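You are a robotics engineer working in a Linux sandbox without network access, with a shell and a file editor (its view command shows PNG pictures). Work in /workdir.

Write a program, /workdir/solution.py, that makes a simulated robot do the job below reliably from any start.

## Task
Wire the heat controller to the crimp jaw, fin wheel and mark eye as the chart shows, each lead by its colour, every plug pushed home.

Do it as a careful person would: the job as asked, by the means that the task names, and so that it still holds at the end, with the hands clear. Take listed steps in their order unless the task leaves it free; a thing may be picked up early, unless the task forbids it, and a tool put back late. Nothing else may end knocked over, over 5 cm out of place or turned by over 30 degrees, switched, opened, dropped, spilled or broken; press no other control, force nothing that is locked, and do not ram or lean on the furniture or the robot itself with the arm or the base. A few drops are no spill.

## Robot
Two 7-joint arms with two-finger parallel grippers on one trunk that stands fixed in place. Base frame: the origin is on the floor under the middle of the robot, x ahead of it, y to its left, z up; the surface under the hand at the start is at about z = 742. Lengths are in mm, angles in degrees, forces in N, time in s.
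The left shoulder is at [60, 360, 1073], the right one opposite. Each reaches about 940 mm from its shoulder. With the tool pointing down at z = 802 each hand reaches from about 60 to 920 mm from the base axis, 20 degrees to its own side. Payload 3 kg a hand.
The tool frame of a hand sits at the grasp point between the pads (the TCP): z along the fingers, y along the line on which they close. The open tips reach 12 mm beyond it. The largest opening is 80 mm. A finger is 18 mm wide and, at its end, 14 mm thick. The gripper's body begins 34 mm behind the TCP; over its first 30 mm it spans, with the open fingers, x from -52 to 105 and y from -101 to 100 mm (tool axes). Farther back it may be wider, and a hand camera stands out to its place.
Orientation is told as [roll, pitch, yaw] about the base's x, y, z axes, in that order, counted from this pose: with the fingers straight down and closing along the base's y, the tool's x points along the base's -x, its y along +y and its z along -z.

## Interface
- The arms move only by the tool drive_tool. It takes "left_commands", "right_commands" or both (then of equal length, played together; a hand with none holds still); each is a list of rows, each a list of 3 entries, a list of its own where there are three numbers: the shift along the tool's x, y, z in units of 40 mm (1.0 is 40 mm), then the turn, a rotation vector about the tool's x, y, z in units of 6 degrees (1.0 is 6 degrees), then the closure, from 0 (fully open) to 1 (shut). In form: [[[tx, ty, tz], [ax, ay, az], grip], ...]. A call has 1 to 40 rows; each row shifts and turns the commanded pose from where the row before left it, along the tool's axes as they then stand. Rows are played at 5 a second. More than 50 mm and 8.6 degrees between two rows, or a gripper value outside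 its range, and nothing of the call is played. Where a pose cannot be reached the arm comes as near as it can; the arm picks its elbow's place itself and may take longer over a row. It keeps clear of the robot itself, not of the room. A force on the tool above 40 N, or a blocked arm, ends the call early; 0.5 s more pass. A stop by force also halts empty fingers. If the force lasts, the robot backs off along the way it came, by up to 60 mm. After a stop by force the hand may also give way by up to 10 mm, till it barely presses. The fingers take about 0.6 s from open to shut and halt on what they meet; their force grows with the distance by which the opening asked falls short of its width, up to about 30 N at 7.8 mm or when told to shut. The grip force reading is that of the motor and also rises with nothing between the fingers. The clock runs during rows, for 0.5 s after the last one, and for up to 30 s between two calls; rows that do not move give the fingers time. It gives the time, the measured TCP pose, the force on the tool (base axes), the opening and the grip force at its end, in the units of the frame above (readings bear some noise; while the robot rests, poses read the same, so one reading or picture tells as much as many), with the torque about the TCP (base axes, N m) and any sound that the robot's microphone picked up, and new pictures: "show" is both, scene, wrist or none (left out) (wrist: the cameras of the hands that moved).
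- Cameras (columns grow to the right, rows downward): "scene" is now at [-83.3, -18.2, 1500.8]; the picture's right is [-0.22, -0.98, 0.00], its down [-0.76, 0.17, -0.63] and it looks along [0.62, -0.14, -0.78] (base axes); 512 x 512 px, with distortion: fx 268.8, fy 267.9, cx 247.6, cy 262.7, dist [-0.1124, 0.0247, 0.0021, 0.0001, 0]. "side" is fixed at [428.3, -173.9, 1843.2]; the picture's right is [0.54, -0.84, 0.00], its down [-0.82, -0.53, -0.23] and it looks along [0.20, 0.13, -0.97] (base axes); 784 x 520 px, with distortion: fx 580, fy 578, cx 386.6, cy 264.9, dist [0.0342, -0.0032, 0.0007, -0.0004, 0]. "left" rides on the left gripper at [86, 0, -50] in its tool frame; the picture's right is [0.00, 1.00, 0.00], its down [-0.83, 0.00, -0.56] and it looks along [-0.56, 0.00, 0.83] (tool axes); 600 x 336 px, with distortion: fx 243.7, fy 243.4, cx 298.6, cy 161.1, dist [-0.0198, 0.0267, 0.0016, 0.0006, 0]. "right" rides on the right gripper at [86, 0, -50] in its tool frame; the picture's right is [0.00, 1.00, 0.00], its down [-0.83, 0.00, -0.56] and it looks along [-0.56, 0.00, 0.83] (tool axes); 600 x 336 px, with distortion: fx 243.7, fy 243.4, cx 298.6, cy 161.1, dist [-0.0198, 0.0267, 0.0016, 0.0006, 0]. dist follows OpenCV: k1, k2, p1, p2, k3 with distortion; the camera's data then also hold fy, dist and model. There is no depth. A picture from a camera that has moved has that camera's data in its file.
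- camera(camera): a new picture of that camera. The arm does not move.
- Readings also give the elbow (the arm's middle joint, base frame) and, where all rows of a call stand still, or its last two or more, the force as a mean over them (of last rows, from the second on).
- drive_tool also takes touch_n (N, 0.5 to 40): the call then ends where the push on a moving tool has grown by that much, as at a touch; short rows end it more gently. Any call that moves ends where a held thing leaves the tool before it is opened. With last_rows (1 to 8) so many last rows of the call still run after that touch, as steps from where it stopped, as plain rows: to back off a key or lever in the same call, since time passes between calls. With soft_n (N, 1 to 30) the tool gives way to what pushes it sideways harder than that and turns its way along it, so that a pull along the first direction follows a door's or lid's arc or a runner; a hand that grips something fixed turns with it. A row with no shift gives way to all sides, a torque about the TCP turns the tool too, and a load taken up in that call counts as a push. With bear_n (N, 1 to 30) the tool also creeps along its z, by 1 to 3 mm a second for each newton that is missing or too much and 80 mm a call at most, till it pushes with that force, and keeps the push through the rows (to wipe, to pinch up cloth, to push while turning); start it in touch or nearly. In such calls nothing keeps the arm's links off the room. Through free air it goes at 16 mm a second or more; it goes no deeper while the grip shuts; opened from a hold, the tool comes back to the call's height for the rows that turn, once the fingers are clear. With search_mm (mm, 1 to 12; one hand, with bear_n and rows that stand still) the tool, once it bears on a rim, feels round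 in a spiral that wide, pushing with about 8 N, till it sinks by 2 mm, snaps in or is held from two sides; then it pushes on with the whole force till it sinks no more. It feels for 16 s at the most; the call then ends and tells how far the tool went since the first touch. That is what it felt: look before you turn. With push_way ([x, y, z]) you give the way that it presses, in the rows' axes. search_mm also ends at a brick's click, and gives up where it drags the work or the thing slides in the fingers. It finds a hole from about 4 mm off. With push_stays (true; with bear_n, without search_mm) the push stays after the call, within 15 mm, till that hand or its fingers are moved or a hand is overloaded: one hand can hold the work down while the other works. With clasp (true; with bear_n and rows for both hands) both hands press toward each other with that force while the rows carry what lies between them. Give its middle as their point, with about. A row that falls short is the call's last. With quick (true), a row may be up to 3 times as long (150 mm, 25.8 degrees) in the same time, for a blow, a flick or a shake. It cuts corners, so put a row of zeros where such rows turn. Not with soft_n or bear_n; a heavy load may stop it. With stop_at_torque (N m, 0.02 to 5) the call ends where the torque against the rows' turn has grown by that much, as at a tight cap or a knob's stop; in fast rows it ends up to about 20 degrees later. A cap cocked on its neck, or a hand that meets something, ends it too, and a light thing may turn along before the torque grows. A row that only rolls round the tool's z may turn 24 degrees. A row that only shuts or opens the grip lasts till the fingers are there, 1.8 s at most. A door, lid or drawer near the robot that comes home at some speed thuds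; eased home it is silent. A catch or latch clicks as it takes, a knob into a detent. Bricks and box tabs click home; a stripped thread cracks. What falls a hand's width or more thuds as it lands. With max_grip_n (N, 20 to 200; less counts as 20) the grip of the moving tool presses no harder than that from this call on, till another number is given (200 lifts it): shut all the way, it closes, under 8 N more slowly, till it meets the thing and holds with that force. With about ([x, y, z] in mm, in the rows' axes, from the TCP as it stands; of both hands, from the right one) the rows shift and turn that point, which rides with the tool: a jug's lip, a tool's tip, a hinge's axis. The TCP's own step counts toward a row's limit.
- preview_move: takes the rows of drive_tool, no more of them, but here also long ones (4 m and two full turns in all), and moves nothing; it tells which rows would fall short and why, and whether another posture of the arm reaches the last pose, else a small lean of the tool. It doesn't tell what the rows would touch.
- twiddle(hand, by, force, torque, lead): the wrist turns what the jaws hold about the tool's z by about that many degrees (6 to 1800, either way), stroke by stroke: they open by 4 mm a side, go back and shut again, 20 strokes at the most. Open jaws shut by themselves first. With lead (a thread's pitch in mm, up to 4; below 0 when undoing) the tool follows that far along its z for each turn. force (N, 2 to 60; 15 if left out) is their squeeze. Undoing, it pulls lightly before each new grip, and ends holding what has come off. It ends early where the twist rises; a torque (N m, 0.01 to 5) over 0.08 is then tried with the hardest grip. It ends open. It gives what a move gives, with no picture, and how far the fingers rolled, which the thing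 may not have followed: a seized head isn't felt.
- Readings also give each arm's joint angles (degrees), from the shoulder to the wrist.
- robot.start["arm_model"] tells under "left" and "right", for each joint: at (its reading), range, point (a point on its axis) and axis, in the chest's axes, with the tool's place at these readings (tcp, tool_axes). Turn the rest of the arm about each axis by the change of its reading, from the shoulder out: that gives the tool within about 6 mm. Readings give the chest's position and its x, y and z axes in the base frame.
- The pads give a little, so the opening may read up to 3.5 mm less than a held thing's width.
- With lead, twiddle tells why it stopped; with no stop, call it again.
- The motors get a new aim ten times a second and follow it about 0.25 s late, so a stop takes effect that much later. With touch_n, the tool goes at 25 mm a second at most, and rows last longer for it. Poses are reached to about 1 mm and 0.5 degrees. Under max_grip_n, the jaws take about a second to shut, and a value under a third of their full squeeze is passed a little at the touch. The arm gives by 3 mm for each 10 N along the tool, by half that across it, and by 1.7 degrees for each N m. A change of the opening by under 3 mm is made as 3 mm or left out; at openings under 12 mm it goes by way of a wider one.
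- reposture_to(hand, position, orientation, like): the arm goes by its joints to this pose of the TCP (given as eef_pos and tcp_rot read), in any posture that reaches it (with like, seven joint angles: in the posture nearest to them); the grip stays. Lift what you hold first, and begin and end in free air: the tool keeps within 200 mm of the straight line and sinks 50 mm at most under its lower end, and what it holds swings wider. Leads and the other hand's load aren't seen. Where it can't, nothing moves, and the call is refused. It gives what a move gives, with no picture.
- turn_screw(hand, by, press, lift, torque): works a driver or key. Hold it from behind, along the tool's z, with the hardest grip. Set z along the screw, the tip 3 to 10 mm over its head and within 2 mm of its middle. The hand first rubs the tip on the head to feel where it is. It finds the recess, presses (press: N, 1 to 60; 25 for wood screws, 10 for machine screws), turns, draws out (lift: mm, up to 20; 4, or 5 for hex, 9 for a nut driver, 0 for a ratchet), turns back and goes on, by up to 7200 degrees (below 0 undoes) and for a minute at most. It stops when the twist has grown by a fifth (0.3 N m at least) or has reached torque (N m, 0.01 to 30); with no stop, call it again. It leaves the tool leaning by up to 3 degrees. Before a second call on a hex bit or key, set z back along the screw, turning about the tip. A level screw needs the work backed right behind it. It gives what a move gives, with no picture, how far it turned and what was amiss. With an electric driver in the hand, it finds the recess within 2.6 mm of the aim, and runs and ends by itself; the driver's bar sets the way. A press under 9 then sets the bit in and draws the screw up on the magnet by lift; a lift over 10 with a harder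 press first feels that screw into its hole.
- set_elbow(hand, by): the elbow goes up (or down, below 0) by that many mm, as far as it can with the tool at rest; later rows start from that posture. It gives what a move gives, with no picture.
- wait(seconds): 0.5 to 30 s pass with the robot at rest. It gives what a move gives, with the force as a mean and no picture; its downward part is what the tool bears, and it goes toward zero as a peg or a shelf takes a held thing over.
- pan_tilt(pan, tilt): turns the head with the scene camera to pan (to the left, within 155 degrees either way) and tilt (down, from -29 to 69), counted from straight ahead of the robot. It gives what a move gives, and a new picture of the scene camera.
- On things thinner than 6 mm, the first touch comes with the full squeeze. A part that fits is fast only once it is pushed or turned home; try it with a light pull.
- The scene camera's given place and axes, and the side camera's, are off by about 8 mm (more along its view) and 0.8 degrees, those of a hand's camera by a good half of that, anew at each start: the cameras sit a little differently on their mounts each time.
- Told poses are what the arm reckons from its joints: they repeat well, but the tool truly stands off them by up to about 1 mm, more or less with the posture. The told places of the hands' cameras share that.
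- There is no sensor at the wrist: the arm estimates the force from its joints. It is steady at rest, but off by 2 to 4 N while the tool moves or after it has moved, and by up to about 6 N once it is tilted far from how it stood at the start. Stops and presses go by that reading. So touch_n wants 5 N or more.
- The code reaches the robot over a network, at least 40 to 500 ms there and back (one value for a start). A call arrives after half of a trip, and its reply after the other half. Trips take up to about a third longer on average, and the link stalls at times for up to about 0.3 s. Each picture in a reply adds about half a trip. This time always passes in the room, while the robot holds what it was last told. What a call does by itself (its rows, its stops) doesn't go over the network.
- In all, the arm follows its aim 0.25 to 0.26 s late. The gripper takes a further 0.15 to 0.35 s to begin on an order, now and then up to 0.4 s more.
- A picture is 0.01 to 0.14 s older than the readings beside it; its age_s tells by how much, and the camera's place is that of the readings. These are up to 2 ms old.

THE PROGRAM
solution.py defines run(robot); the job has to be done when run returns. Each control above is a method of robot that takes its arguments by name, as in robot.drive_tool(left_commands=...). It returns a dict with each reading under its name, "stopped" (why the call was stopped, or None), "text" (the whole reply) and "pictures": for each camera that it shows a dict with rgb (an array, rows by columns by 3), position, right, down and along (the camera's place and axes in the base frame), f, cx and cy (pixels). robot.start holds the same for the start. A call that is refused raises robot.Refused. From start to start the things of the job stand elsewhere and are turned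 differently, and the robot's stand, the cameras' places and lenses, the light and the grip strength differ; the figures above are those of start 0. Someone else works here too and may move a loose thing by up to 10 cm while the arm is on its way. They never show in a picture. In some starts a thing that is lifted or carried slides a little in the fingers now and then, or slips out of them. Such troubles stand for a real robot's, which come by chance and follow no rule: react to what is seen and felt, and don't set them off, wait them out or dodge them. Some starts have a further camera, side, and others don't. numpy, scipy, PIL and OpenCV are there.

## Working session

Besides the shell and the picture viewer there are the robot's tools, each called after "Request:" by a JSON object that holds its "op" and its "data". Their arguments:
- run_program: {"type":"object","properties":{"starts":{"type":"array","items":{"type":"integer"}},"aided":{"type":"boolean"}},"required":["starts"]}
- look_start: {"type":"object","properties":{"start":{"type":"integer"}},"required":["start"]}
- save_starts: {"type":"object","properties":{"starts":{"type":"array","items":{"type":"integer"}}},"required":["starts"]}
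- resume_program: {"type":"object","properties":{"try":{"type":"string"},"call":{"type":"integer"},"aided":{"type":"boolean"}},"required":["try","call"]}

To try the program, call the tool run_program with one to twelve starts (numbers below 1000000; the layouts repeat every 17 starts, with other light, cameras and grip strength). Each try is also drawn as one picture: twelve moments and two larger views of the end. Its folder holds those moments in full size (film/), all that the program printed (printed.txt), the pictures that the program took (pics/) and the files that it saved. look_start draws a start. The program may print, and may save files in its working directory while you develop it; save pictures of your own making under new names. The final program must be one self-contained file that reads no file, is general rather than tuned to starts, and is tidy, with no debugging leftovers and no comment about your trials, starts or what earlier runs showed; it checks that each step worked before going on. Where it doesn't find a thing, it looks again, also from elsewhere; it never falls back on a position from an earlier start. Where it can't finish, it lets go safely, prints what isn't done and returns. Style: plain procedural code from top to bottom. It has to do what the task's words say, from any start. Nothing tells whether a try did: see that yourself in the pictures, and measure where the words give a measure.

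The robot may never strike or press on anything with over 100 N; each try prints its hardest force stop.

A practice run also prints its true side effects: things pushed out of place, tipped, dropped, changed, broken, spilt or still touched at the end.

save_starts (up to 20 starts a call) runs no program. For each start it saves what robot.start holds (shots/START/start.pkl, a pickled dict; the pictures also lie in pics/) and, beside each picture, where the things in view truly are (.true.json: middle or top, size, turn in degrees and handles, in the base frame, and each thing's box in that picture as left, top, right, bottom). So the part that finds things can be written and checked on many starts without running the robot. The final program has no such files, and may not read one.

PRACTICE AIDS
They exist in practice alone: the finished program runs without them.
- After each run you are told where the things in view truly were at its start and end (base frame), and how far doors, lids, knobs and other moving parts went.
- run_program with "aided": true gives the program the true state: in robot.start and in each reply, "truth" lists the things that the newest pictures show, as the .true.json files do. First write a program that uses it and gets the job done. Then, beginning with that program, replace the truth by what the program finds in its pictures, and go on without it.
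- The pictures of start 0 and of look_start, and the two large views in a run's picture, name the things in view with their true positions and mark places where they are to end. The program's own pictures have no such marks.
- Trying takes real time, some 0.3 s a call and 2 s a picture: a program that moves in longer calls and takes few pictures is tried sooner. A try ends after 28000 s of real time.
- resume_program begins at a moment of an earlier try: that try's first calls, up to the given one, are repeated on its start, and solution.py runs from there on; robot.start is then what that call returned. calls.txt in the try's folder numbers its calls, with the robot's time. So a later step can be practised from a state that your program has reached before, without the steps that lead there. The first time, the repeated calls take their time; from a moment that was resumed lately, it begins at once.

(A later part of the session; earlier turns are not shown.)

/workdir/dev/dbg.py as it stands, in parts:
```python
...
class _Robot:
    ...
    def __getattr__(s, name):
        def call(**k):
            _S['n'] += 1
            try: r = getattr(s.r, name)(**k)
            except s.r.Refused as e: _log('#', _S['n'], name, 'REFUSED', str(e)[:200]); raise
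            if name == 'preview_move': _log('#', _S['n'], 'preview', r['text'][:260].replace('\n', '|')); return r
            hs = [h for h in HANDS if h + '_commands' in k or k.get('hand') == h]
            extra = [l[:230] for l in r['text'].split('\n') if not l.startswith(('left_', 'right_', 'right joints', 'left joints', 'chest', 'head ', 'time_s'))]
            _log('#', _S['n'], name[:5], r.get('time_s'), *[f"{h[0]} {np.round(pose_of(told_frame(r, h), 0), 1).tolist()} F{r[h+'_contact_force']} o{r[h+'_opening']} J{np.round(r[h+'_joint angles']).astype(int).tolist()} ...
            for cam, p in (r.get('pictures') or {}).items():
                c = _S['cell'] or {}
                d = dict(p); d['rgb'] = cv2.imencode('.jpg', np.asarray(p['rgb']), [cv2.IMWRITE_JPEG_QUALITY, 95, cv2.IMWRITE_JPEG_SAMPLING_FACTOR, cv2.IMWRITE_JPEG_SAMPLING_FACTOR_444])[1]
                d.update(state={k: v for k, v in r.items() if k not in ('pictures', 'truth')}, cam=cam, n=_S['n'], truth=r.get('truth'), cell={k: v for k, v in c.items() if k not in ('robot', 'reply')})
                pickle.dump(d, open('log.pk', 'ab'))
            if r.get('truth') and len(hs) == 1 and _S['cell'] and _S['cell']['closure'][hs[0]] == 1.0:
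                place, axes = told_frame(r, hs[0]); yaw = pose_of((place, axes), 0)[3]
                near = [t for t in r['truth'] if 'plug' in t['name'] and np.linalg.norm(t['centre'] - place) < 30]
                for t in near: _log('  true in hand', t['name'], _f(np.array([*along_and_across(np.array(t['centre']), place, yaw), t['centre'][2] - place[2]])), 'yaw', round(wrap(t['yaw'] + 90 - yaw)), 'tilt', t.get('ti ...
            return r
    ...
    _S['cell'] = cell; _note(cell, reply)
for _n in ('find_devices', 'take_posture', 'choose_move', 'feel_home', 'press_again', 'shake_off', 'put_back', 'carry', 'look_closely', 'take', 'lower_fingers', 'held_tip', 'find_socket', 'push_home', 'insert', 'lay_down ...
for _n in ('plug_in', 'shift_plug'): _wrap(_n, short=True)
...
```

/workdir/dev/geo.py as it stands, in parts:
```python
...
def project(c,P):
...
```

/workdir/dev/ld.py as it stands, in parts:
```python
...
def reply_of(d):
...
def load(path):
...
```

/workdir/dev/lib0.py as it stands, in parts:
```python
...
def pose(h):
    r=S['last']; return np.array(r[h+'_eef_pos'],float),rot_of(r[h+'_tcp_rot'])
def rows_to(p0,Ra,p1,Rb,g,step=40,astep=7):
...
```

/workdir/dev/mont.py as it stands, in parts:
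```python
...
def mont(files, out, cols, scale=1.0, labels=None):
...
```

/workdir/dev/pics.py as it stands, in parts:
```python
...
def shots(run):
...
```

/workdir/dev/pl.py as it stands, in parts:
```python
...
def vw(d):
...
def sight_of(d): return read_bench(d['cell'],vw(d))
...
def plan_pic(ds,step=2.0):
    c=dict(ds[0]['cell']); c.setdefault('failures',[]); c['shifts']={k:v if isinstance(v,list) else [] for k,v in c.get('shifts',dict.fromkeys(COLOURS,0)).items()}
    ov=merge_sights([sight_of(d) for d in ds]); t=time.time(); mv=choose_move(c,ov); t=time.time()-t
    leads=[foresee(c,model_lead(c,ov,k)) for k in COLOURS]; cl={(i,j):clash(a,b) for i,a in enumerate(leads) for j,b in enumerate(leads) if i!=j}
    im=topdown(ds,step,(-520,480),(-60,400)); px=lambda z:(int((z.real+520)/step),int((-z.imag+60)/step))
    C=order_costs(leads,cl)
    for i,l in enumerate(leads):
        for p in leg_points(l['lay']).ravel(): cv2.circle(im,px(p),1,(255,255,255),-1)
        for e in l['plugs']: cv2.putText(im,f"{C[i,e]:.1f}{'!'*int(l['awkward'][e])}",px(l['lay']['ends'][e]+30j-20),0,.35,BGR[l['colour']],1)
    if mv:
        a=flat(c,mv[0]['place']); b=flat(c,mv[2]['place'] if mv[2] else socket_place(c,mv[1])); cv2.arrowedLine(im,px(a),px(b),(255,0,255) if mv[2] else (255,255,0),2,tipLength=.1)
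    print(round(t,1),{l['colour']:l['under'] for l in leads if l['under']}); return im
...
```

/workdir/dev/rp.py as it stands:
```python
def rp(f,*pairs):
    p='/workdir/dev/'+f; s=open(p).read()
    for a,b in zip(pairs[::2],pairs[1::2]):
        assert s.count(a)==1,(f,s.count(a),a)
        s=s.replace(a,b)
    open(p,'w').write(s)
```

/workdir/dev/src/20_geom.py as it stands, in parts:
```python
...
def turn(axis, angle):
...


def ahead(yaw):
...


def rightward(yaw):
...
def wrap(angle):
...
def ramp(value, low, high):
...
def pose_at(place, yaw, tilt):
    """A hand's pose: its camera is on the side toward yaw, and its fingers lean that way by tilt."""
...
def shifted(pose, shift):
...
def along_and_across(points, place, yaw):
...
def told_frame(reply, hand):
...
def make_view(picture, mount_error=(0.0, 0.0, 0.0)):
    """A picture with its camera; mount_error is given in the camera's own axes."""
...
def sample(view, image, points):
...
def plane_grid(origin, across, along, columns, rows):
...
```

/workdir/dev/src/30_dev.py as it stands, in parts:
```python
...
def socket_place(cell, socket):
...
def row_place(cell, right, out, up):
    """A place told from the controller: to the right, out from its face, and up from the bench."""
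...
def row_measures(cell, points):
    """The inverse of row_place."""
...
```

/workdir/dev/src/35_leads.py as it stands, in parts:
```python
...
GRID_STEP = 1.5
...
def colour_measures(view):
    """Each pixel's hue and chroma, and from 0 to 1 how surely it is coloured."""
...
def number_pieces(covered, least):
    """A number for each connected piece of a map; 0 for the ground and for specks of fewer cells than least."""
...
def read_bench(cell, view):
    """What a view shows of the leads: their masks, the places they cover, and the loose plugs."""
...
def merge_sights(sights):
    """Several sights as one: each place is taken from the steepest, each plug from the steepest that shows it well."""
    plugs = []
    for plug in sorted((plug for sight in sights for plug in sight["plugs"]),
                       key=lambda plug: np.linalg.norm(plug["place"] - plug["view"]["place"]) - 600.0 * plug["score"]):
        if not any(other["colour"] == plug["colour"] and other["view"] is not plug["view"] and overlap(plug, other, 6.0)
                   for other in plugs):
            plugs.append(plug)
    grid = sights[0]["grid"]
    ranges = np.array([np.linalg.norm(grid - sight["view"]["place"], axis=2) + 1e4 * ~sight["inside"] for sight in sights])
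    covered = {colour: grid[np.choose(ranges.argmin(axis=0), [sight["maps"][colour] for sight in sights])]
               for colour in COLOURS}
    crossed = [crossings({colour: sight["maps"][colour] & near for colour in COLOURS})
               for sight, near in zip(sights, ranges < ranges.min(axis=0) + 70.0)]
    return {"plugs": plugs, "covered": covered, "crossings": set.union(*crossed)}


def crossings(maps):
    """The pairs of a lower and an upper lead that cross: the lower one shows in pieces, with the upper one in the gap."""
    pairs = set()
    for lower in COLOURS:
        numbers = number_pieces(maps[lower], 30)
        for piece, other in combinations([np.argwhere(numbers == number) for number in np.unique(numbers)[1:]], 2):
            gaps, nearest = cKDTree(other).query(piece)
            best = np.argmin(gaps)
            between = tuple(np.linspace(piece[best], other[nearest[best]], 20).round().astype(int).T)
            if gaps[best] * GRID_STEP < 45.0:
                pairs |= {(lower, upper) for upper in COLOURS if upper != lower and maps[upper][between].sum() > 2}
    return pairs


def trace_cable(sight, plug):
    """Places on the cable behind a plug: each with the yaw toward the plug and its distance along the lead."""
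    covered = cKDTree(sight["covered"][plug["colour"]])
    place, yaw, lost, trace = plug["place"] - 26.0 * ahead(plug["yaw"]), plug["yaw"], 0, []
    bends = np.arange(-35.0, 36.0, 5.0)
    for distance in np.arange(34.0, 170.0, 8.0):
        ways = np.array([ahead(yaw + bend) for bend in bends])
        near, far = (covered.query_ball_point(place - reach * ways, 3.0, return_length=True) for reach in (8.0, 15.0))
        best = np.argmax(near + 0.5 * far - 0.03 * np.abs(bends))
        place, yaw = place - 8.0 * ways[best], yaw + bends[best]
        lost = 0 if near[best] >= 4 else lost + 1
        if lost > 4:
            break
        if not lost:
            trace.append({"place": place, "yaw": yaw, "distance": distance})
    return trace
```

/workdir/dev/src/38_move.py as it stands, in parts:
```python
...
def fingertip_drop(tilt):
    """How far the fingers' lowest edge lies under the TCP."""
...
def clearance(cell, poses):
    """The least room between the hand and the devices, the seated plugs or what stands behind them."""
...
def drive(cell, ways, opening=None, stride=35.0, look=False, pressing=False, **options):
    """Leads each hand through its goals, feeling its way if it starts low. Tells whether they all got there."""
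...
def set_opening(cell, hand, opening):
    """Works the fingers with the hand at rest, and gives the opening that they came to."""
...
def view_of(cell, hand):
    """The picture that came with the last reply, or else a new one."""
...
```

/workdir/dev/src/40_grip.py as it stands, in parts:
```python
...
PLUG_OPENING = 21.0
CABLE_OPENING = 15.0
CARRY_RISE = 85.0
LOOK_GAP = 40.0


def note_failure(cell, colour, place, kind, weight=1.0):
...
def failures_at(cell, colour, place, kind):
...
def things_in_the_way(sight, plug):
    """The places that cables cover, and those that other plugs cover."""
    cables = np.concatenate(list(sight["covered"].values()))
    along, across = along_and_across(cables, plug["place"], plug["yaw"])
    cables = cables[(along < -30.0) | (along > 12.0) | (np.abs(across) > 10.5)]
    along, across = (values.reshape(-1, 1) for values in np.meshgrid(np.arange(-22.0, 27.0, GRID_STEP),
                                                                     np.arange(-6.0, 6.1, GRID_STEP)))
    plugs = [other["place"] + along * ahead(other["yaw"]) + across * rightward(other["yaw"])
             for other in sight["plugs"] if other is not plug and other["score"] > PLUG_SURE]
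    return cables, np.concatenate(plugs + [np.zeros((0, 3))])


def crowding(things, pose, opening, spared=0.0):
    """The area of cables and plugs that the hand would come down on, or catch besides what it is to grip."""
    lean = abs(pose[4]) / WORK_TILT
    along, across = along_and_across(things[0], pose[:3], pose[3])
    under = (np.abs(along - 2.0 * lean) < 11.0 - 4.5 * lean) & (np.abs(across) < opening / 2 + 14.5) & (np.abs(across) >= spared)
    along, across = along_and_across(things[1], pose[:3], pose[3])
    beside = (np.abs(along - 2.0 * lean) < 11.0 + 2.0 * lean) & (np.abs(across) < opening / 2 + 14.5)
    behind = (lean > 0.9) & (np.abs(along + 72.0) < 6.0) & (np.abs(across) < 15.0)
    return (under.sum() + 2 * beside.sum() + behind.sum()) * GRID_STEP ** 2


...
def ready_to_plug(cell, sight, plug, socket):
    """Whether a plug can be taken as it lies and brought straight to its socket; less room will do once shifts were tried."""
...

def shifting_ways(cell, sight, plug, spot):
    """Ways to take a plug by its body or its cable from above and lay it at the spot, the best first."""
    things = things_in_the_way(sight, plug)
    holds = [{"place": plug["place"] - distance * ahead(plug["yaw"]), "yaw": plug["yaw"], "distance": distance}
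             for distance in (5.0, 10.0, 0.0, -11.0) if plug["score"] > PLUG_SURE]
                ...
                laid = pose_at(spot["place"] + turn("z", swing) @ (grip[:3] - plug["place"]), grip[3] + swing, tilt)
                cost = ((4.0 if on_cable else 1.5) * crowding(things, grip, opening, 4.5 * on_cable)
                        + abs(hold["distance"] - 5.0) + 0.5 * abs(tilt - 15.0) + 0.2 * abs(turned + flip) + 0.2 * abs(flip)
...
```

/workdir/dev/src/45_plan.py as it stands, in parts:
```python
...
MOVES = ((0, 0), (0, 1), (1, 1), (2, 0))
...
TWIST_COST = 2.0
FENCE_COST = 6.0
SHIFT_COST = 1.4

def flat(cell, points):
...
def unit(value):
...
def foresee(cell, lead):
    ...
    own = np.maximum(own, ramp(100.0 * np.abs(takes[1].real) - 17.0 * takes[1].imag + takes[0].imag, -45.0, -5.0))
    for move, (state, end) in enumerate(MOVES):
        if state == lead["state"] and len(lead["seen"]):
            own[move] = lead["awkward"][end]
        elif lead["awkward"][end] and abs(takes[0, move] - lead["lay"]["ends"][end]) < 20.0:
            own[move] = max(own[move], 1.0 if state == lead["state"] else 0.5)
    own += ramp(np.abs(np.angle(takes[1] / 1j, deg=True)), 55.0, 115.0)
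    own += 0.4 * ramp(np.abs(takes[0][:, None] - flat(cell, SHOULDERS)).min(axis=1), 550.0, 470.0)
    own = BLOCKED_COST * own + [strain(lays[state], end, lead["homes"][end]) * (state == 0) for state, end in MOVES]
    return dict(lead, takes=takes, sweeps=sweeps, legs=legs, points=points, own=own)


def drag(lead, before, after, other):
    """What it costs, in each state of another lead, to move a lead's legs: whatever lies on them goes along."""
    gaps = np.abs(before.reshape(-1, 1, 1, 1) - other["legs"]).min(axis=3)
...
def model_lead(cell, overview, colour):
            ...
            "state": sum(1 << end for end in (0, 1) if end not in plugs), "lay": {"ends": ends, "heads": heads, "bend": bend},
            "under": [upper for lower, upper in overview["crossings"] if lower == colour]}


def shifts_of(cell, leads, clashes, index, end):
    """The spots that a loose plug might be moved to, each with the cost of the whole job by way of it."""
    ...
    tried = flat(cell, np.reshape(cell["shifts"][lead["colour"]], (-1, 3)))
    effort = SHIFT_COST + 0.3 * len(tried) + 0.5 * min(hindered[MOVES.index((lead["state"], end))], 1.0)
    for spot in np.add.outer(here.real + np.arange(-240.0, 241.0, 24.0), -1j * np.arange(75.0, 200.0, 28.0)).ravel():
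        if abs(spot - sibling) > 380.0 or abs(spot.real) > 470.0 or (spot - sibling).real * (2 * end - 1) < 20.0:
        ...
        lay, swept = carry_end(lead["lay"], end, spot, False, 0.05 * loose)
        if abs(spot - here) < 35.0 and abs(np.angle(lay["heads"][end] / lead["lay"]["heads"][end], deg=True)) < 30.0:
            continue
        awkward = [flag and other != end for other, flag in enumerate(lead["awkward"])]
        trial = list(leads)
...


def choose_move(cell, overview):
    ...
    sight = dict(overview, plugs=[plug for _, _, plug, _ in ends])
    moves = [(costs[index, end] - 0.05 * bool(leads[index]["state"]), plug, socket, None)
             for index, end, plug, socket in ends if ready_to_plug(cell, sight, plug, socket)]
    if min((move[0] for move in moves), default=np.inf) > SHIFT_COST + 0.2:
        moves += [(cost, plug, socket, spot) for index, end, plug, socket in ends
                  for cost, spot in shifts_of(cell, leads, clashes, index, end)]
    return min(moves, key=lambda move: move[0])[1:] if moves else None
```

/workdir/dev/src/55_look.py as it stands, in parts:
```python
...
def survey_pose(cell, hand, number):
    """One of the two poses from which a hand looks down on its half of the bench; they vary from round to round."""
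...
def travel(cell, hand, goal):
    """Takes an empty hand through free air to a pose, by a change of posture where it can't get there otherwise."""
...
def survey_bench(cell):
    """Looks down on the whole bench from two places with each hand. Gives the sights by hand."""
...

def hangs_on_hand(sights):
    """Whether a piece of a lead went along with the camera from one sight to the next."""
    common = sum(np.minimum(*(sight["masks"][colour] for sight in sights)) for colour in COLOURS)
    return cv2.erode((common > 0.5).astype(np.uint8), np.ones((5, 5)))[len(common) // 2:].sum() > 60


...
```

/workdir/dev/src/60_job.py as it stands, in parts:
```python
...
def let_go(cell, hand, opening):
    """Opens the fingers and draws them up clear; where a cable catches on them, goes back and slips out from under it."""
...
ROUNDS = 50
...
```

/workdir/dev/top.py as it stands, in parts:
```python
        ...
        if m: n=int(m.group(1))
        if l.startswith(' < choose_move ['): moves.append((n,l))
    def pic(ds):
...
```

View /workdir/dev/m1.png

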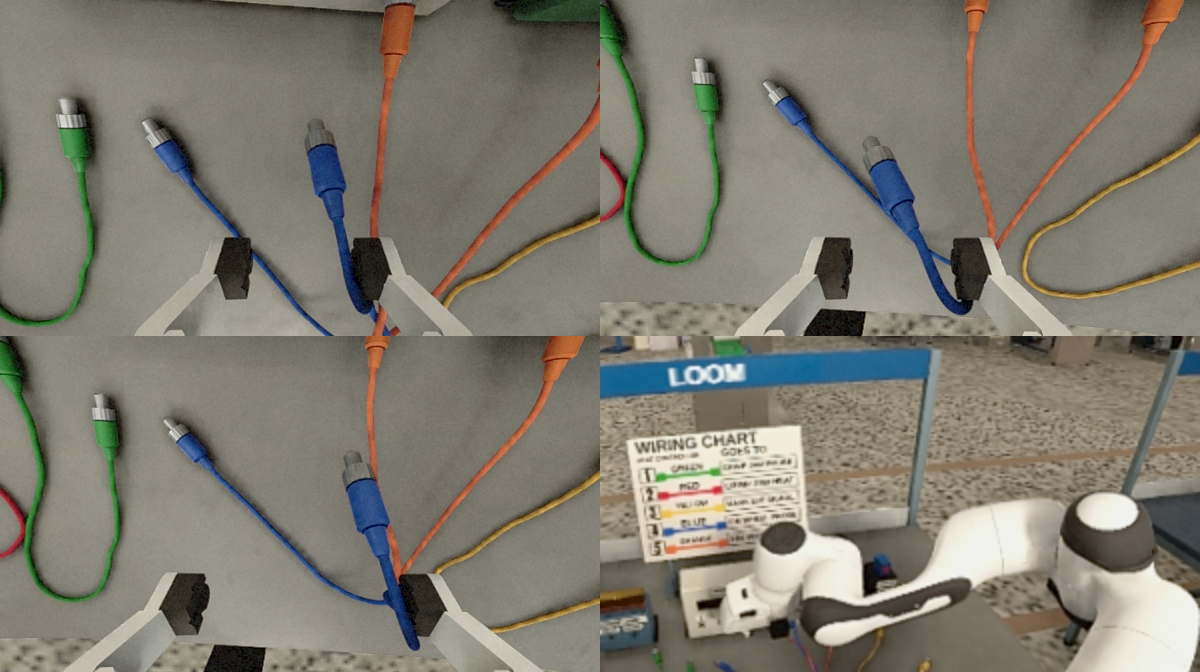

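```bash
cd /workdir/dev && mkdir -p old/v3 && cp src/*.py old/v3/
cat > e1.py <<'E'
from rp import rp
rp('src/35_leads.py',
'''    crossed = [crossings({colour: sight["maps"][colour] & near for colour in COLOURS})
               for sight, near in zip(sights, ranges < ranges.min(axis=0) + 70.0)]
    return {"plugs": plugs, "covered": covered, "crossings": set.union(*crossed)}
''','''    crossings = [crossing for sight, near in zip(sights, ranges < ranges.min(axis=0) + 70.0)
                 for crossing in find_crossings(sight, near)]
    return {"plugs": plugs, "covered": covered, "crossings": crossings}
''',
'''def crossings(maps):
    """The pairs of a lower and an upper lead that cross: the lower one shows in pieces, with the upper one in the gap."""
    pairs = set()
    for lower in COLOURS:
        numbers = number_pieces(maps[lower], 30)
        for piece, other in combinations([np.argwhere(numbers == number) for number in np.unique(numbers)[1:]], 2):
            gaps, nearest = cKDTree(other).query(piece)
            best = np.argmin(gaps)
            between = tuple(np.linspace(piece[best], other[nearest[best]], 20).round().astype(int).T)
            if gaps[best] * GRID_STEP < 45.0:
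                pairs |= {(lower, upper) for upper in COLOURS if upper != lower and maps[upper][between].sum() > 2}
    return pairs
''','''def find_crossings(sight, part):
    """The lower lead, the upper lead and the place of each crossing: the lower one has a gap, filled by the upper one."""
    numbers = {colour: number_pieces(sight["maps"][colour] & part, 30) for colour in COLOURS}
    for lower in COLOURS:
        pieces = [np.argwhere(numbers[lower] == number) for number in np.unique(numbers[lower])[1:]]
        for piece, other in combinations(pieces, 2):
            gaps, nearest = cKDTree(other).query(piece)
            best = np.argmin(gaps)
            between = tuple(np.linspace(piece[best], other[nearest[best]], 20).round().astype(int).T)
            filled, upper = max((np.count_nonzero(numbers[upper][between]), upper) for upper in COLOURS if upper != lower)
            if gaps[best] * GRID_STEP < 45.0 and filled > 2:
                yield lower, upper, sight["grid"][between].mean(axis=0)
''',
'np.arange(34.0, 170.0, 8.0)','np.arange(34.0, 260.0, 8.0)')
rp('src/45_plan.py',
'''    for move, (state, end) in enumerate(MOVES):
        if state == lead["state"] and len(lead["seen"]):
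            own[move] = lead["awkward"][end]
        elif lead["awkward"][end] and abs(takes[0, move] - lead["lay"]["ends"][end]) < 20.0:
            own[move] = max(own[move], 1.0 if state == lead["state"] else 0.5)
    own += ramp(np.abs(np.angle(takes[1] / 1j, deg=True)), 55.0, 115.0)
    own += 0.4 * ramp(np.abs(takes[0][:, None] - flat(cell, SHOULDERS)).min(axis=1), 550.0, 470.0)
''','''    own += ramp(np.abs(np.angle(takes[1] / 1j, deg=True)), 55.0, 115.0)
    own += 0.4 * ramp(np.abs(takes[0][:, None] - flat(cell, SHOULDERS)).min(axis=1), 550.0, 470.0)
    for move, (state, end) in enumerate(MOVES):
        if lead["awkward"][end] and abs(takes[0, move] - lead["lay"]["ends"][end]) < 20.0:
            own[move] = max(own[move], 1.0 if state == lead["state"] else 0.5)
        elif state == lead["state"] and len(lead["seen"]):
            own[move] = 0.0
''',
'''for lower, upper in overview["crossings"] if lower == colour]}
''','''for lower, upper, _ in overview["crossings"] if lower == colour]}


def weaves_at(cell, leads, crossings, lead, end):
    """The loose plugs whose leg crosses this end's, each with the crossing nearest to the plugs and the cost of passing it.

    To pass over such a plug from below twists the two leads together; to do so from above undoes a twist.
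    """
    for other in leads:
        met = [(flat(cell, place), upper == lead["colour"]) for lower, upper, place in crossings
               if {lower, upper} == {lead["colour"], other["colour"]}]
        if met:
            place, above = min(met, key=lambda each: sum(np.abs(one["lay"]["ends"] - each[0]).min() for one in (lead, other)))
            own, theirs = (np.abs(one["legs"][one["state"]] - place).min(axis=1).argmin() for one in (lead, other))
            if own == end and theirs in other["plugs"] and not all(on_top for _, on_top in met):
                yield other["lay"]["ends"][theirs], place, -WEAVE_COST if above else WEAVE_COST / 2


def weaving_cost(weaves, start, goal):
    total = 0.0
    for plug, crossing, cost in weaves:
        before, after = ((np.array([start, goal]) - plug) / unit(plug - crossing)).imag
        total += cost * ramp(-np.sign(before) * after, 0.0, 45.0)
    return total
''',
'FENCE_COST = 6.0\n','WEAVE_COST = 5.0\nFENCE_COST = 6.0\n',
'''    effort = SHIFT_COST + 0.3 * len(tried) + 0.5 * min(hindered[MOVES.index((lead["state"], end))], 1.0)
''','''    effort = SHIFT_COST + 0.5 * min(hindered[MOVES.index((lead["state"], end))], 1.0)
    effort += 0.2 * len(tried) + 0.15 * sum(map(len, cell["shifts"].values()))
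''',
'''        if abs(spot - here) < 35.0 and abs(np.angle(lay["heads"][end] / lead["lay"]["heads"][end], deg=True)) < 30.0:
            continue
''','''        turned = abs(np.angle(lay["heads"][end] / lead["lay"]["heads"][end], deg=True))
        if abs(spot - here) < 40.0 and not (lead["awkward"][end] and turned > 30.0):
            continue
''',
'''    moves = [(costs[index, end] - 0.05 * bool(leads[index]["state"]), plug, socket, None)
             for index, end, plug, socket in ends if ready_to_plug(cell, sight, plug, socket)]
    if min((move[0] for move in moves), default=np.inf) > SHIFT_COST + 0.2:
        moves += [(cost, plug, socket, spot) for index, end, plug, socket in ends
                  for cost, spot in shifts_of(cell, leads, clashes, index, end)]
''','''    moves = []
    for index, end, plug, socket in ends:
        lead = leads[index]
        weaves, here = list(weaves_at(cell, leads, overview["crossings"], lead, end)), lead["lay"]["ends"][end]
        if ready_to_plug(cell, sight, plug, socket):
            cost = costs[index, end] - 0.05 * bool(lead["state"])
            moves.append((cost + weaving_cost(weaves, here, lead["homes"][end]), plug, socket, None))
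        if weaves or min((move[0] for move in moves), default=np.inf) > SHIFT_COST + 0.2:
            moves += [(cost + weaving_cost(weaves, here, flat(cell, spot["place"])), plug, socket, spot)
                      for cost, spot in shifts_of(cell, leads, clashes, index, end)]
''')
rp('src/40_grip.py',
'''    """The places that cables cover, and those that other plugs cover."""
    cables = np.concatenate(list(sight["covered"].values()))
    along, across = along_and_across(cables, plug["place"], plug["yaw"])
    cables = cables[(along < -30.0) | (along > 12.0) | (np.abs(across) > 10.5)]
''','''    """The places around a plug that cables cover, which of them are of its own lead, and those that other plugs cover."""
    cables = np.concatenate(list(sight["covered"].values()))
    own = np.concatenate([np.full(len(places), colour == plug["colour"]) for colour, places in sight["covered"].items()])
    along, across = along_and_across(cables, plug["place"], plug["yaw"])
    around = (along < -30.0) | (along > 12.0) | (np.abs(across) > 10.5)
''',
'''    return cables, np.concatenate(plugs + [np.zeros((0, 3))])
''','''    return {"cables": cables[around], "own": own[around], "plugs": np.concatenate(plugs + [np.zeros((0, 3))])}
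''',
'def crowding(things, pose, opening, spared=0.0):','def crowding(things, pose, opening):',
'''    along, across = along_and_across(things[0], pose[:3], pose[3])
    under = (np.abs(along - 2.0 * lean) < 11.0 - 4.5 * lean) & (np.abs(across) < opening / 2 + 14.5) & (np.abs(across) >= spared)
    along, across = along_and_across(things[1], pose[:3], pose[3])
''','''    along, across = along_and_across(things["cables"], pose[:3], pose[3])
    under = (np.abs(along - 2.0 * lean) < 11.0 - 4.5 * lean) & (np.abs(across) < opening / 2 + 14.5)
    under &= ~things["own"] | (np.abs(across) >= 4.5)
    along, across = along_and_across(things["plugs"], pose[:3], pose[3])
''',
'crowding(things, grip, opening, 4.5 * on_cable)','crowding(things, grip, opening)')
rp('src/55_look.py',
'''def hangs_on_hand(sights):
    """Whether a piece of a lead went along with the camera from one sight to the next."""
    common = sum(np.minimum(*(sight["masks"][colour] for sight in sights)) for colour in COLOURS)
    return cv2.erode((common > 0.5).astype(np.uint8), np.ones((5, 5)))[len(common) // 2:].sum() > 60
''','''def laden_side(cell, hand):
    """The way toward the finger on whose pad a lead hangs, or None if both pads show bare."""
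    view, (place, axes) = view_of(cell, hand), cell["frame"][hand]
    coloured, inner = colour_measures(view)[2], cell["reply"][hand + "_opening"] / 2
    for side in (axes[:, 1], -axes[:, 1]):
        ledge = plane_grid(place - 5.0 * axes[:, 2], side, axes[:, 0], inner + np.arange(0.5, 8.0), np.arange(-8.0, 8.1))
        if sample(view, coloured, ledge).mean() > 0.06:
            return side
    return None
''')
E
python e1.py && cat > ls.py <<'E'
from pl import *
import glob
def meas(c,hand,view):
    place,axes=told_frame(c['reply'],hand); col=colour_measures(view)[2]; inner=c['reply'][hand+'_opening']/2
    return max(sample(view,col,plane_grid(place - 5.0 * axes[:, 2], side, axes[:, 0], inner + np.arange(0.5, 8.0), np.arange(-8.0, 8.1))).mean() for side in (axes[:,1],-axes[:,1]))
for r in sys.argv[1:]:
    R=[]
    for d in shots(r):
        if d['cell'].get('white') and d['cam']+'_opening' in d['state']:
            c=dict(d['cell']); c['reply']=reply_of(d); R.append((round(float(meas(c,d['cam'],vw(d))),3),d['n'],d['cam'][0]))
    print(r,len(R),sorted(R)[-4:])
E
python ls.py 013_start24 013_start26 013_start32 013_start35 013_start40 013_start46 012_start19 012_start21 012_start26; cat ../runs/014_start24/pics/155_right.json; cat ld.py | head -40
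```

```text
013_start24 186 [(0.024, 46, 'r'), (0.037, 129, 'r'), (0.072, 519, 'r'), (0.081, 245, 'r')]
013_start26 98 [(0.027, 103, 'r'), (0.027, 248, 'l'), (0.03, 149, 'r'), (0.032, 27, 'r')]
013_start32 308 [(0.04, 507, 'r'), (0.042, 692, 'r'), (0.046, 543, 'r'), (0.046, 736, 'r')]
013_start35 141 [(0.046, 11, 'r'), (0.057, 108, 'r'), (0.075, 14, 'r'), (0.075, 351, 'r')]
013_start40 98 [(0.031, 141, 'l'), (0.036, 11, 'r'), (0.037, 143, 'r'), (0.08, 276, 'l')]
013_start46 104 [(0.028, 7, 'r'), (0.028, 90, 'r'), (0.035, 75, 'l'), (0.061, 157, 'l')]
012_start19 87 [(0.011, 207, 'r'), (0.014, 184, 'r'), (0.043, 118, 'r'), (0.061, 139, 'l')]
012_start21 104 [(0.015, 53, 'l'), (0.03, 93, 'r'), (0.04, 228, 'r'), (0.044, 11, 'r')]
012_start26 313 [(0.043, 717, 'r'), (0.05, 122, 'r'), (0.051, 441, 'r'), (0.057, 796, 'r')]
{"position": [712.1, -225.7, 928.1], "right": [-0.0408, -0.9991, -0.0021], "down": [-0.969, 0.039, 0.244], "along": [-0.2438, 0.012, -0.9698], "f": 243.7, "cx": 298.6, "cy": 161.1, "fy": 243.4, "dist": [-0.0198, 0.0267, 0.0016, 0.0006, 0], "model": "radial", "age_s": 0.018}import glob,pickle,numpy as np,cv2,json,time
from mont import mont
np.set_printoptions(linewidth=200,suppress=True,precision=2)
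for f in sorted(glob.glob('/workdir/dev/src/*.py')): exec(compile(open(f).read(),f,'exec'))
def reply_of(d):
    r=dict(d['state']); r['pictures']={d['cam']:d}; return r
def load(path):
    out=[]; f=open(path,'rb')
    while True:
        try: out.append(pickle.load(f))
        except EOFError: return out
def u8(x,g=1.0): return np.ascontiguousarray((255*(np.clip(x,0,255)/255.)**g).astype('u1')[:,:,::-1])
```

```bash
cd /workdir/dev && cat > ls2.py <<'E'
from pl import *
from PIL import Image
L=shots('013_start24'); c=dict(L[-1]['cell']); ims=[]
def show(view,place,axes,op):
    col=colour_measures(view)[2]; im=cv2.resize(u8(view['rgb'],.6)[200:,120:480],None,fx=2,fy=2); R=[]
    sure=cv2.erode(col.astype('f4'),np.ones((3,3)))
    for side in (axes[:,1],-axes[:,1]):
        g=plane_grid(place - 5.0 * axes[:, 2], side, axes[:, 0], op/2 + np.arange(1.0, 8.1), np.arange(-8.0, 8.1)); u,v,_=project(view,g)
        R+=[sample(view,col,g).mean(),sample(view,sure,g).mean()]
        for a,b in zip(u[::4,::7].ravel(),v[::4,::7].ravel()): cv2.circle(im,(int((a-120)*2),int((b-200)*2)),1,(255,255,255),-1)
    print(np.array(R)); ims.append(im)
for n,op in ((155,42),(156,42),(157,80)):
    d=json.load(open(f'../runs/014_start24/pics/{n}_right.json')); d['rgb']=np.array(Image.open(f'../runs/014_start24/pics/{n}_right.png').convert('RGB'))
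    v=dict(make_view(d,c['mount']['right']),white=c['white']['right']); e=L[-1] if L[-1]['cam']=='right' else L[-2]
    p0,a0=told_frame(reply_of(e),'right'); v0=make_view(e); v1=make_view(d); T=v1['axes'].T@v0['axes']
    show(v,v1['place']+T@(p0-v0['place']),T@a0,op)
for r,n in (('013_start24',245),('013_start35',14),('013_start40',276)):
    d=[d for d in shots(r) if d['n']==n][0]; show(vw(d),*told_frame(reply_of(d),d['cam']),d['state'][d['cam']+'_opening'])
mont(ims,'m1.png',2)
E
python ls2.py
```

```text
[0.02 0.01 0.   0.  ]
[0. 0. 0. 0.]
[0.07 0.05 0.   0.  ]
[0.02 0.   0.08 0.03]
[0.06 0.03 0.   0.  ]
[0.   0.   0.08 0.05]
```

View /workdir/dev/m1.png

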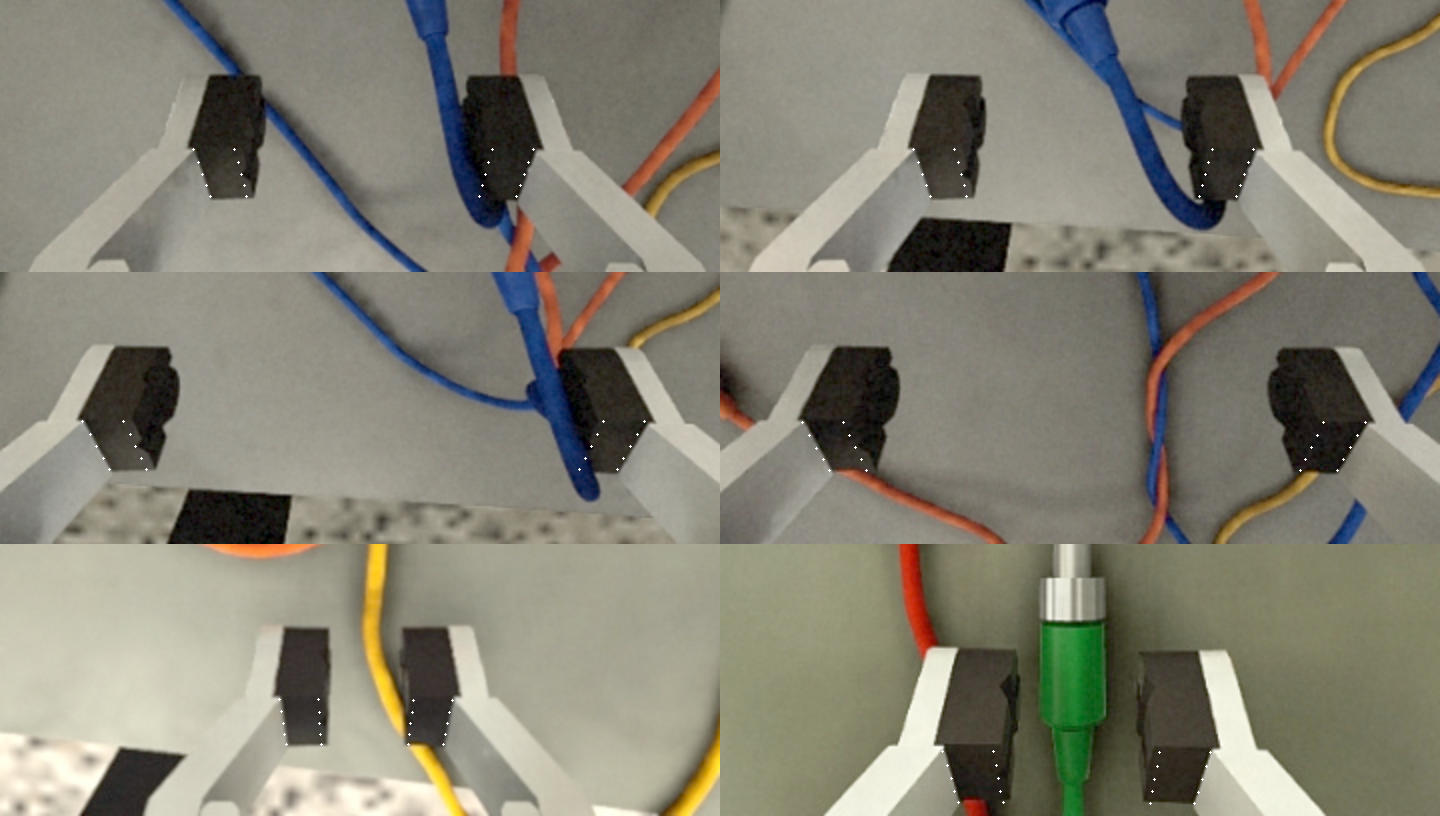

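```bash
cd /workdir/dev && cat > e2.py <<'E'
from rp import rp
rp('src/55_look.py',
'''    """The way toward the finger on whose pad a lead hangs, or None if both pads show bare."""
    view, (place, axes) = view_of(cell, hand), cell["frame"][hand]
    coloured, inner = colour_measures(view)[2], cell["reply"][hand + "_opening"] / 2
    for side in (axes[:, 1], -axes[:, 1]):
        ledge = plane_grid(place - 5.0 * axes[:, 2], side, axes[:, 0], inner + np.arange(0.5, 8.0), np.arange(-8.0, 8.1))
        if sample(view, coloured, ledge).mean() > 0.06:
''','''    """The way toward the finger on which a cable hangs, or None; such a cable shows thicker than those on the bench."""
    view, (place, axes) = view_of(cell, hand), cell["frame"][hand]
    coloured = (colour_measures(view)[2] > 0.5).astype(np.uint8)
    thick = (cv2.distanceTransform(coloured, cv2.DIST_L2, 5) > 4.9).astype(np.float32)
    across = cell["reply"][hand + "_opening"] / 2 + np.arange(-5.0, 9.0, 0.5)
    for side in (axes[:, 1], -axes[:, 1]):
        ledge = plane_grid(place - 6.0 * axes[:, 2], side, axes[:, 0], across, np.arange(-15.0, 10.0))
        if sample(view, thick, ledge).mean() > 0.02:
''')
rp('src/60_job.py',
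'''    for _ in range(3):
        set_opening(cell, hand, opening)
''','''    for _ in range(4):
        set_opening(cell, hand, opening)
''',
'''        if drive(cell, {hand: way}, stride=5.0, touch_n=9.0) or not cell["reply"]["stopped"]:
            return
        pull = (cell["reply"][hand + "_contact_force"] - idle) * [1.0, 1.0, 0.0]
        eased = shifted(here, 25.0 * pull / (np.linalg.norm(pull) + 1.0))
        drive(cell, {hand: [eased if clearance(cell, [here, eased]) > 3.0 else here]}, stride=5.0, touch_n=9.0)
''','''        drive(cell, {hand: way}, stride=5.0, look=True, touch_n=9.0)
        side = laden_side(cell, hand)
        if side is None:
            if not cell["reply"]["stopped"]:
                return
            pull = (cell["reply"][hand + "_contact_force"] - idle) * [1.0, 1.0, 0.0]
            side = pull / (np.linalg.norm(pull) + 1.0)
        way = [shifted(here, 6.0 * UP), shifted(here, 6.0 * UP + 25.0 * side)]
        drive(cell, {hand: way if clearance(cell, way) > 3.0 else [here]}, stride=5.0, touch_n=9.0)
''',
'''def shake_off(cell, hand):
    """Frees a hand of a lead that hangs on a finger: down to the bench, then sideways out from under it."""
    right = row_measures(cell, cell["pose"][hand][:3])[0]
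    low = pose_at(row_place(cell, right, 200.0, 24.0), cell["yaw"], 15.0)
    drive(cell, {hand: [shifted(low, 150.0 * UP), low]}, opening=25.0, stride=12.0, touch_n=9.0)
    low = cell["pose"][hand]
    set_opening(cell, hand, FULL_OPENING)
    drive(cell, {hand: [shifted(low, side * rightward(cell["yaw"])) for side in (-35.0, 35.0, 0.0)]}, stride=12.0, touch_n=9.0)
    let_go(cell, hand, FULL_OPENING)
    travel(cell, hand, survey_pose(cell, hand, 0))


''','',
'''        laden = [hand for hand in HANDS if hangs_on_hand(sights[hand])]
        for hand in laden:
            shake_off(cell, hand)
        if laden:
            continue
        sights = sights["left"] + sights["right"]
''','',
'ROUNDS = 50','ROUNDS = 80',
'''    for cell["round"] in range(ROUNDS):
        sights = survey_bench(cell)
''','''    for number in range(ROUNDS):
        cell["sway"] = (0.0, 40.0, -40.0)[number % 3]
        sights = survey_bench(cell)
''','"round": 0,','"sway": 0.0,')
rp('src/55_look.py',
'''    sway = (0.0, 1.0, -1.0)[cell["round"] % 3]
''','','right + 40.0 * sway','right + cell["sway"]',
'''with each hand. Gives the sights by hand."""
    views = {hand: [] for hand in HANDS}
''','''with each hand, and gives the sights."""
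    views = []
''','''        for hand in HANDS:
            views[hand].append(view_of(cell, hand))
''','''        views += [view_of(cell, hand) for hand in HANDS]
''','views["left"] + views["right"]','views',
'{hand: [read_bench(cell, view) for view in views[hand]] for hand in HANDS}','[read_bench(cell, view) for view in views]')
E
python e2.py && cat > ls2.py <<'E'
from pl import *
from PIL import Image
L=shots('013_start24'); c=dict(L[-1]['cell'])
def show(view,place,axes,op):
    thick = (cv2.distanceTransform((colour_measures(view)[2] > 0.5).astype(np.uint8), cv2.DIST_L2, 5) > 4.9).astype(np.float32)
    return round(float(max(sample(view, thick, plane_grid(place - 6.0 * axes[:, 2], side, axes[:, 0], op/2+np.arange(-5,9,.5), np.arange(-15.0, 10.0))).mean() for side in (axes[:,1],-axes[:,1]))),3)
for n,op in ((155,42),(156,42),(157,80)):
    d=json.load(open(f'../runs/014_start24/pics/{n}_right.json')); d['rgb']=np.array(Image.open(f'../runs/014_start24/pics/{n}_right.png').convert('RGB'))
    v=dict(make_view(d,c['mount']['right']),white=c['white']['right']); e=L[-1] if L[-1]['cam']=='right' else L[-2]
    p0,a0=told_frame(reply_of(e),'right'); v0=make_view(e); v1=make_view(d); T=v1['axes'].T@v0['axes']
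    print(show(v,v1['place']+T@(p0-v0['place']),T@a0,op))
for r in ('013_start24','013_start35','013_start40','013_start32','012_start26'):
    R=[show(vw(d),*told_frame(reply_of(d),d['cam']),d['state'][d['cam']+'_opening']) for d in shots(r) if d['cell'].get('white') and d['cam']+'_opening' in d['state'] and 100<d['state'][d['cam']+'_eef_pos'][2]-d['cell']['bench']<150]
    print(r,len(R),sorted(R)[-6:])
E
python ls2.py
```

```text
0.02
0.041
0.057
013_start24 28 [0.0, 0.0, 0.0, 0.001, 0.01, 0.018]
013_start35 21 [0.0, 0.0, 0.0, 0.0, 0.0, 0.0]
013_start40 14 [0.0, 0.0, 0.0, 0.0, 0.0, 0.0]
013_start32 50 [0.0, 0.0, 0.0, 0.0, 0.0, 0.01]
012_start26 50 [0.0, 0.0, 0.0, 0.0, 0.0, 0.0]
```

```bash
cd /workdir/dev && cat > e3.py <<'E'
from rp import rp
rp('src/55_look.py','.mean() > 0.02:','.mean() > 0.008:')
s=open('src/40_grip.py').read(); s=s[:s.index('def shifting_ways')]
s+='''def laying_cost(cell, plug, hold, laid):
    """What speaks against bringing a hold to this pose: the bench's edge, a seated other end, or a cable left slack."""
    anchors = [socket_place(cell, socket) for socket in CHART[plug["colour"]] if socket in cell["seated"]]
    taut = any(np.linalg.norm(laid[:3] - anchor) > LEAD_SPAN - hold["distance"] for anchor in anchors)
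    drawn = np.linalg.norm(laid[:3] - plug["place"]) - hold["distance"]
    return (200.0 * taut + 200.0 * ramp(row_measures(cell, laid[:3])[1], 280.0, 360.0)
            + 80.0 * ramp(hold["distance"], 70.0, 130.0) * ramp(drawn, 100.0, 0.0))


def shifting_carry(cell, plug, way, crossed):
    """The poses from a grip to where the plug is laid; it is first drawn back from under cables and from the devices."""
    grip, laid, hold = way["grip"], way["laid"], way["hold"]
    lift = (55.0 + 0.4 * np.clip(hold["distance"], 0.0, 80.0)) * UP
    draw = 45.0 * (crossed or hold["distance"] > 100.0)
    back = max(75.0 - row_measures(cell, plug["place"])[1] - draw, 0.0)
    drawn = shifted(grip, 10.0 * UP - draw * ahead(hold["yaw"]) - back * ahead(cell["yaw"]))
    return [shifted(grip, 8.0 * UP), drawn, shifted(drawn, lift), shifted(laid, lift), shifted(laid, 14.0 * UP)]


def shifting_ways(cell, sight, plug, spot):
    """Ways to take a plug by its body or its cable from above and lay it at the spot, the best first."""
    things, ways = things_in_the_way(sight, plug), []
    holds = [{"place": plug["place"] - distance * ahead(plug["yaw"]), "yaw": plug["yaw"], "distance": distance}
             for distance in (5.0, 10.0, 0.0, -11.0) if plug["score"] > PLUG_SURE]
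    for hold in holds + [hold for hold in trace_cable(sight, plug) if hold["distance"] > 36.0]:
        opening, gap, weight = (CABLE_OPENING, 0.6, 4.0) if hold["distance"] > 30.0 else (PLUG_OPENING, 1.6, 1.5)
        detours = (0.0, 35.0, -35.0, 70.0, -70.0) if hold["distance"] > 100.0 else (0.0,)
        hold_cost = (np.interp(abs(hold["distance"] - 5.0), (0.0, 100.0, 260.0), (0.0, 100.0, 150.0))
                     + 120.0 * failures_at(cell, plug["colour"], hold["place"], "hold"))
        for flip, tilt in product((0.0, 180.0, -180.0), (20.0, 0.0, 35.0, -20.0)):
            turned = wrap(hold["yaw"] - cell["yaw"]) + flip
            grip = pose_at((*hold["place"][:2], cell["bench"] + fingertip_drop(tilt) + gap), cell["yaw"] + turned, tilt)
            cost = hold_cost + weight * crowding(things, grip, opening) + 0.5 * abs(tilt - 15.0)
            for detour in detours if abs(turned) < 230.0 else ():
                swing = wrap(spot["yaw"] - plug["yaw"]) + detour
                laid = pose_at(spot["place"] + turn("z", swing) @ (grip[:3] - plug["place"]), grip[3] + swing, tilt)
                ways.append({"cost": cost + 0.2 * np.abs([turned, flip, detour]).sum() + laying_cost(cell, plug, hold, laid),
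                             "grip": grip, "laid": laid, "opening": opening, "hold": hold})
    along, across = along_and_across(things["cables"], plug["place"], plug["yaw"])
    crossed = np.sum((along > -25.0) & (along < 30.0) & (np.abs(across) < 15.0)) > 8
    for way in sorted(ways, key=lambda way: way["cost"]):
        if clearance(cell, [way["grip"], shifted(way["grip"], 150.0 * UP)]) > 5.0:
            way["carry"] = shifting_carry(cell, plug, way, crossed)
            if clearance(cell, way["carry"] + [way["laid"]]) > 4.0:
                yield way
'''
open('src/40_grip.py','w').write(s)
rp('src/40_grip.py','LOOK_GAP = 40.0\n','LOOK_GAP = 40.0\nLEAD_SPAN = 450.0\n')
E
python e3.py; sed -i "s/'shake_off', /'laden_side', /" dbg.py; cat > sw.py <<'E'
# sw.py run:call ... shifting ways from a close look
from pl import *
ims=[]
for a in sys.argv[1:]:
    r,n=a.split(':'); n=int(n); d=[d for d in shots(r) if d['n']==n][0]; c=dict(d['cell']); c['failures']=[]
    T=open(f'../runs/{r}/trace.txt').read(); l=[x for x in T[:T.index(f'# {n} ')].split('\n') if x.startswith(' < choose_move')][-1]
    g=[float(v) for v in re.search(r'place:\[([-\d.]+), ([-\d.]+), ([-\d.]+)\],yaw:([-\d.]+)',l).groups()]; k,x,y=re.search(r'\[(\w)<(-?\d+),(-?\d+)',l).groups()
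    s=sight_of(d); p=min((p for p in s['plugs'] if p['colour'][0]==k),key=lambda p:np.hypot(p['place'][0]-float(x),p['place'][1]-float(y)))
    if 'merge' in globals(): s=merge(s)
    im=u8(d['rgb'],.8); t=time.time()
    for h in trace_cable(s,p): u,v,_=project(s['view'],h['place']); cv2.circle(im,(int(u),int(v)),1,(255,255,255),-1)
    for w,i in zip(shifting_ways(c,s,p,{'place':np.array(g[:3]),'yaw':g[3]}),range(4)):
        print(a,'d',w['hold']['distance'],round(w['cost']),row_measures(c,w['grip'][:3])[:2],w['grip'][3:],row_measures(c,w['laid'][:3])[:2],w['laid'][3],round(time.time()-t,1))
        u,v,_=project(s['view'],w['hold']['place']); cv2.circle(im,(int(u),int(v)),8-2*i,(255,0,255),1)
    ims.append(im)
mont(ims,'m1.png',2)
E
python sw.py 013_start32:316 013_start32:354 013_start32:425 013_start24:129
```

```text
Traceback (most recent call last):
  File "/workdir/dev/sw.py", line 12, in <module>
    for w,i in zip(shifting_ways(c,s,p,{'place':np.array(g[:3]),'yaw':g[3]}),range(4)):
               ~~~^^^^^^^^^^^^^^^^^^^^^^^^^^^^^^^^^^^^^^^^^^^^^^^^^^^^^^^^^^^^^^^^^^^^
  File "/workdir/dev/src/40_grip.py", line 107, in shifting_ways
    for flip, tilt in product((0.0, 180.0, -180.0), (20.0, 0.0, 35.0, -20.0)):
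                      ^^^^^^^
NameError: name 'product' is not defined. Did you mean: 'project'?
```

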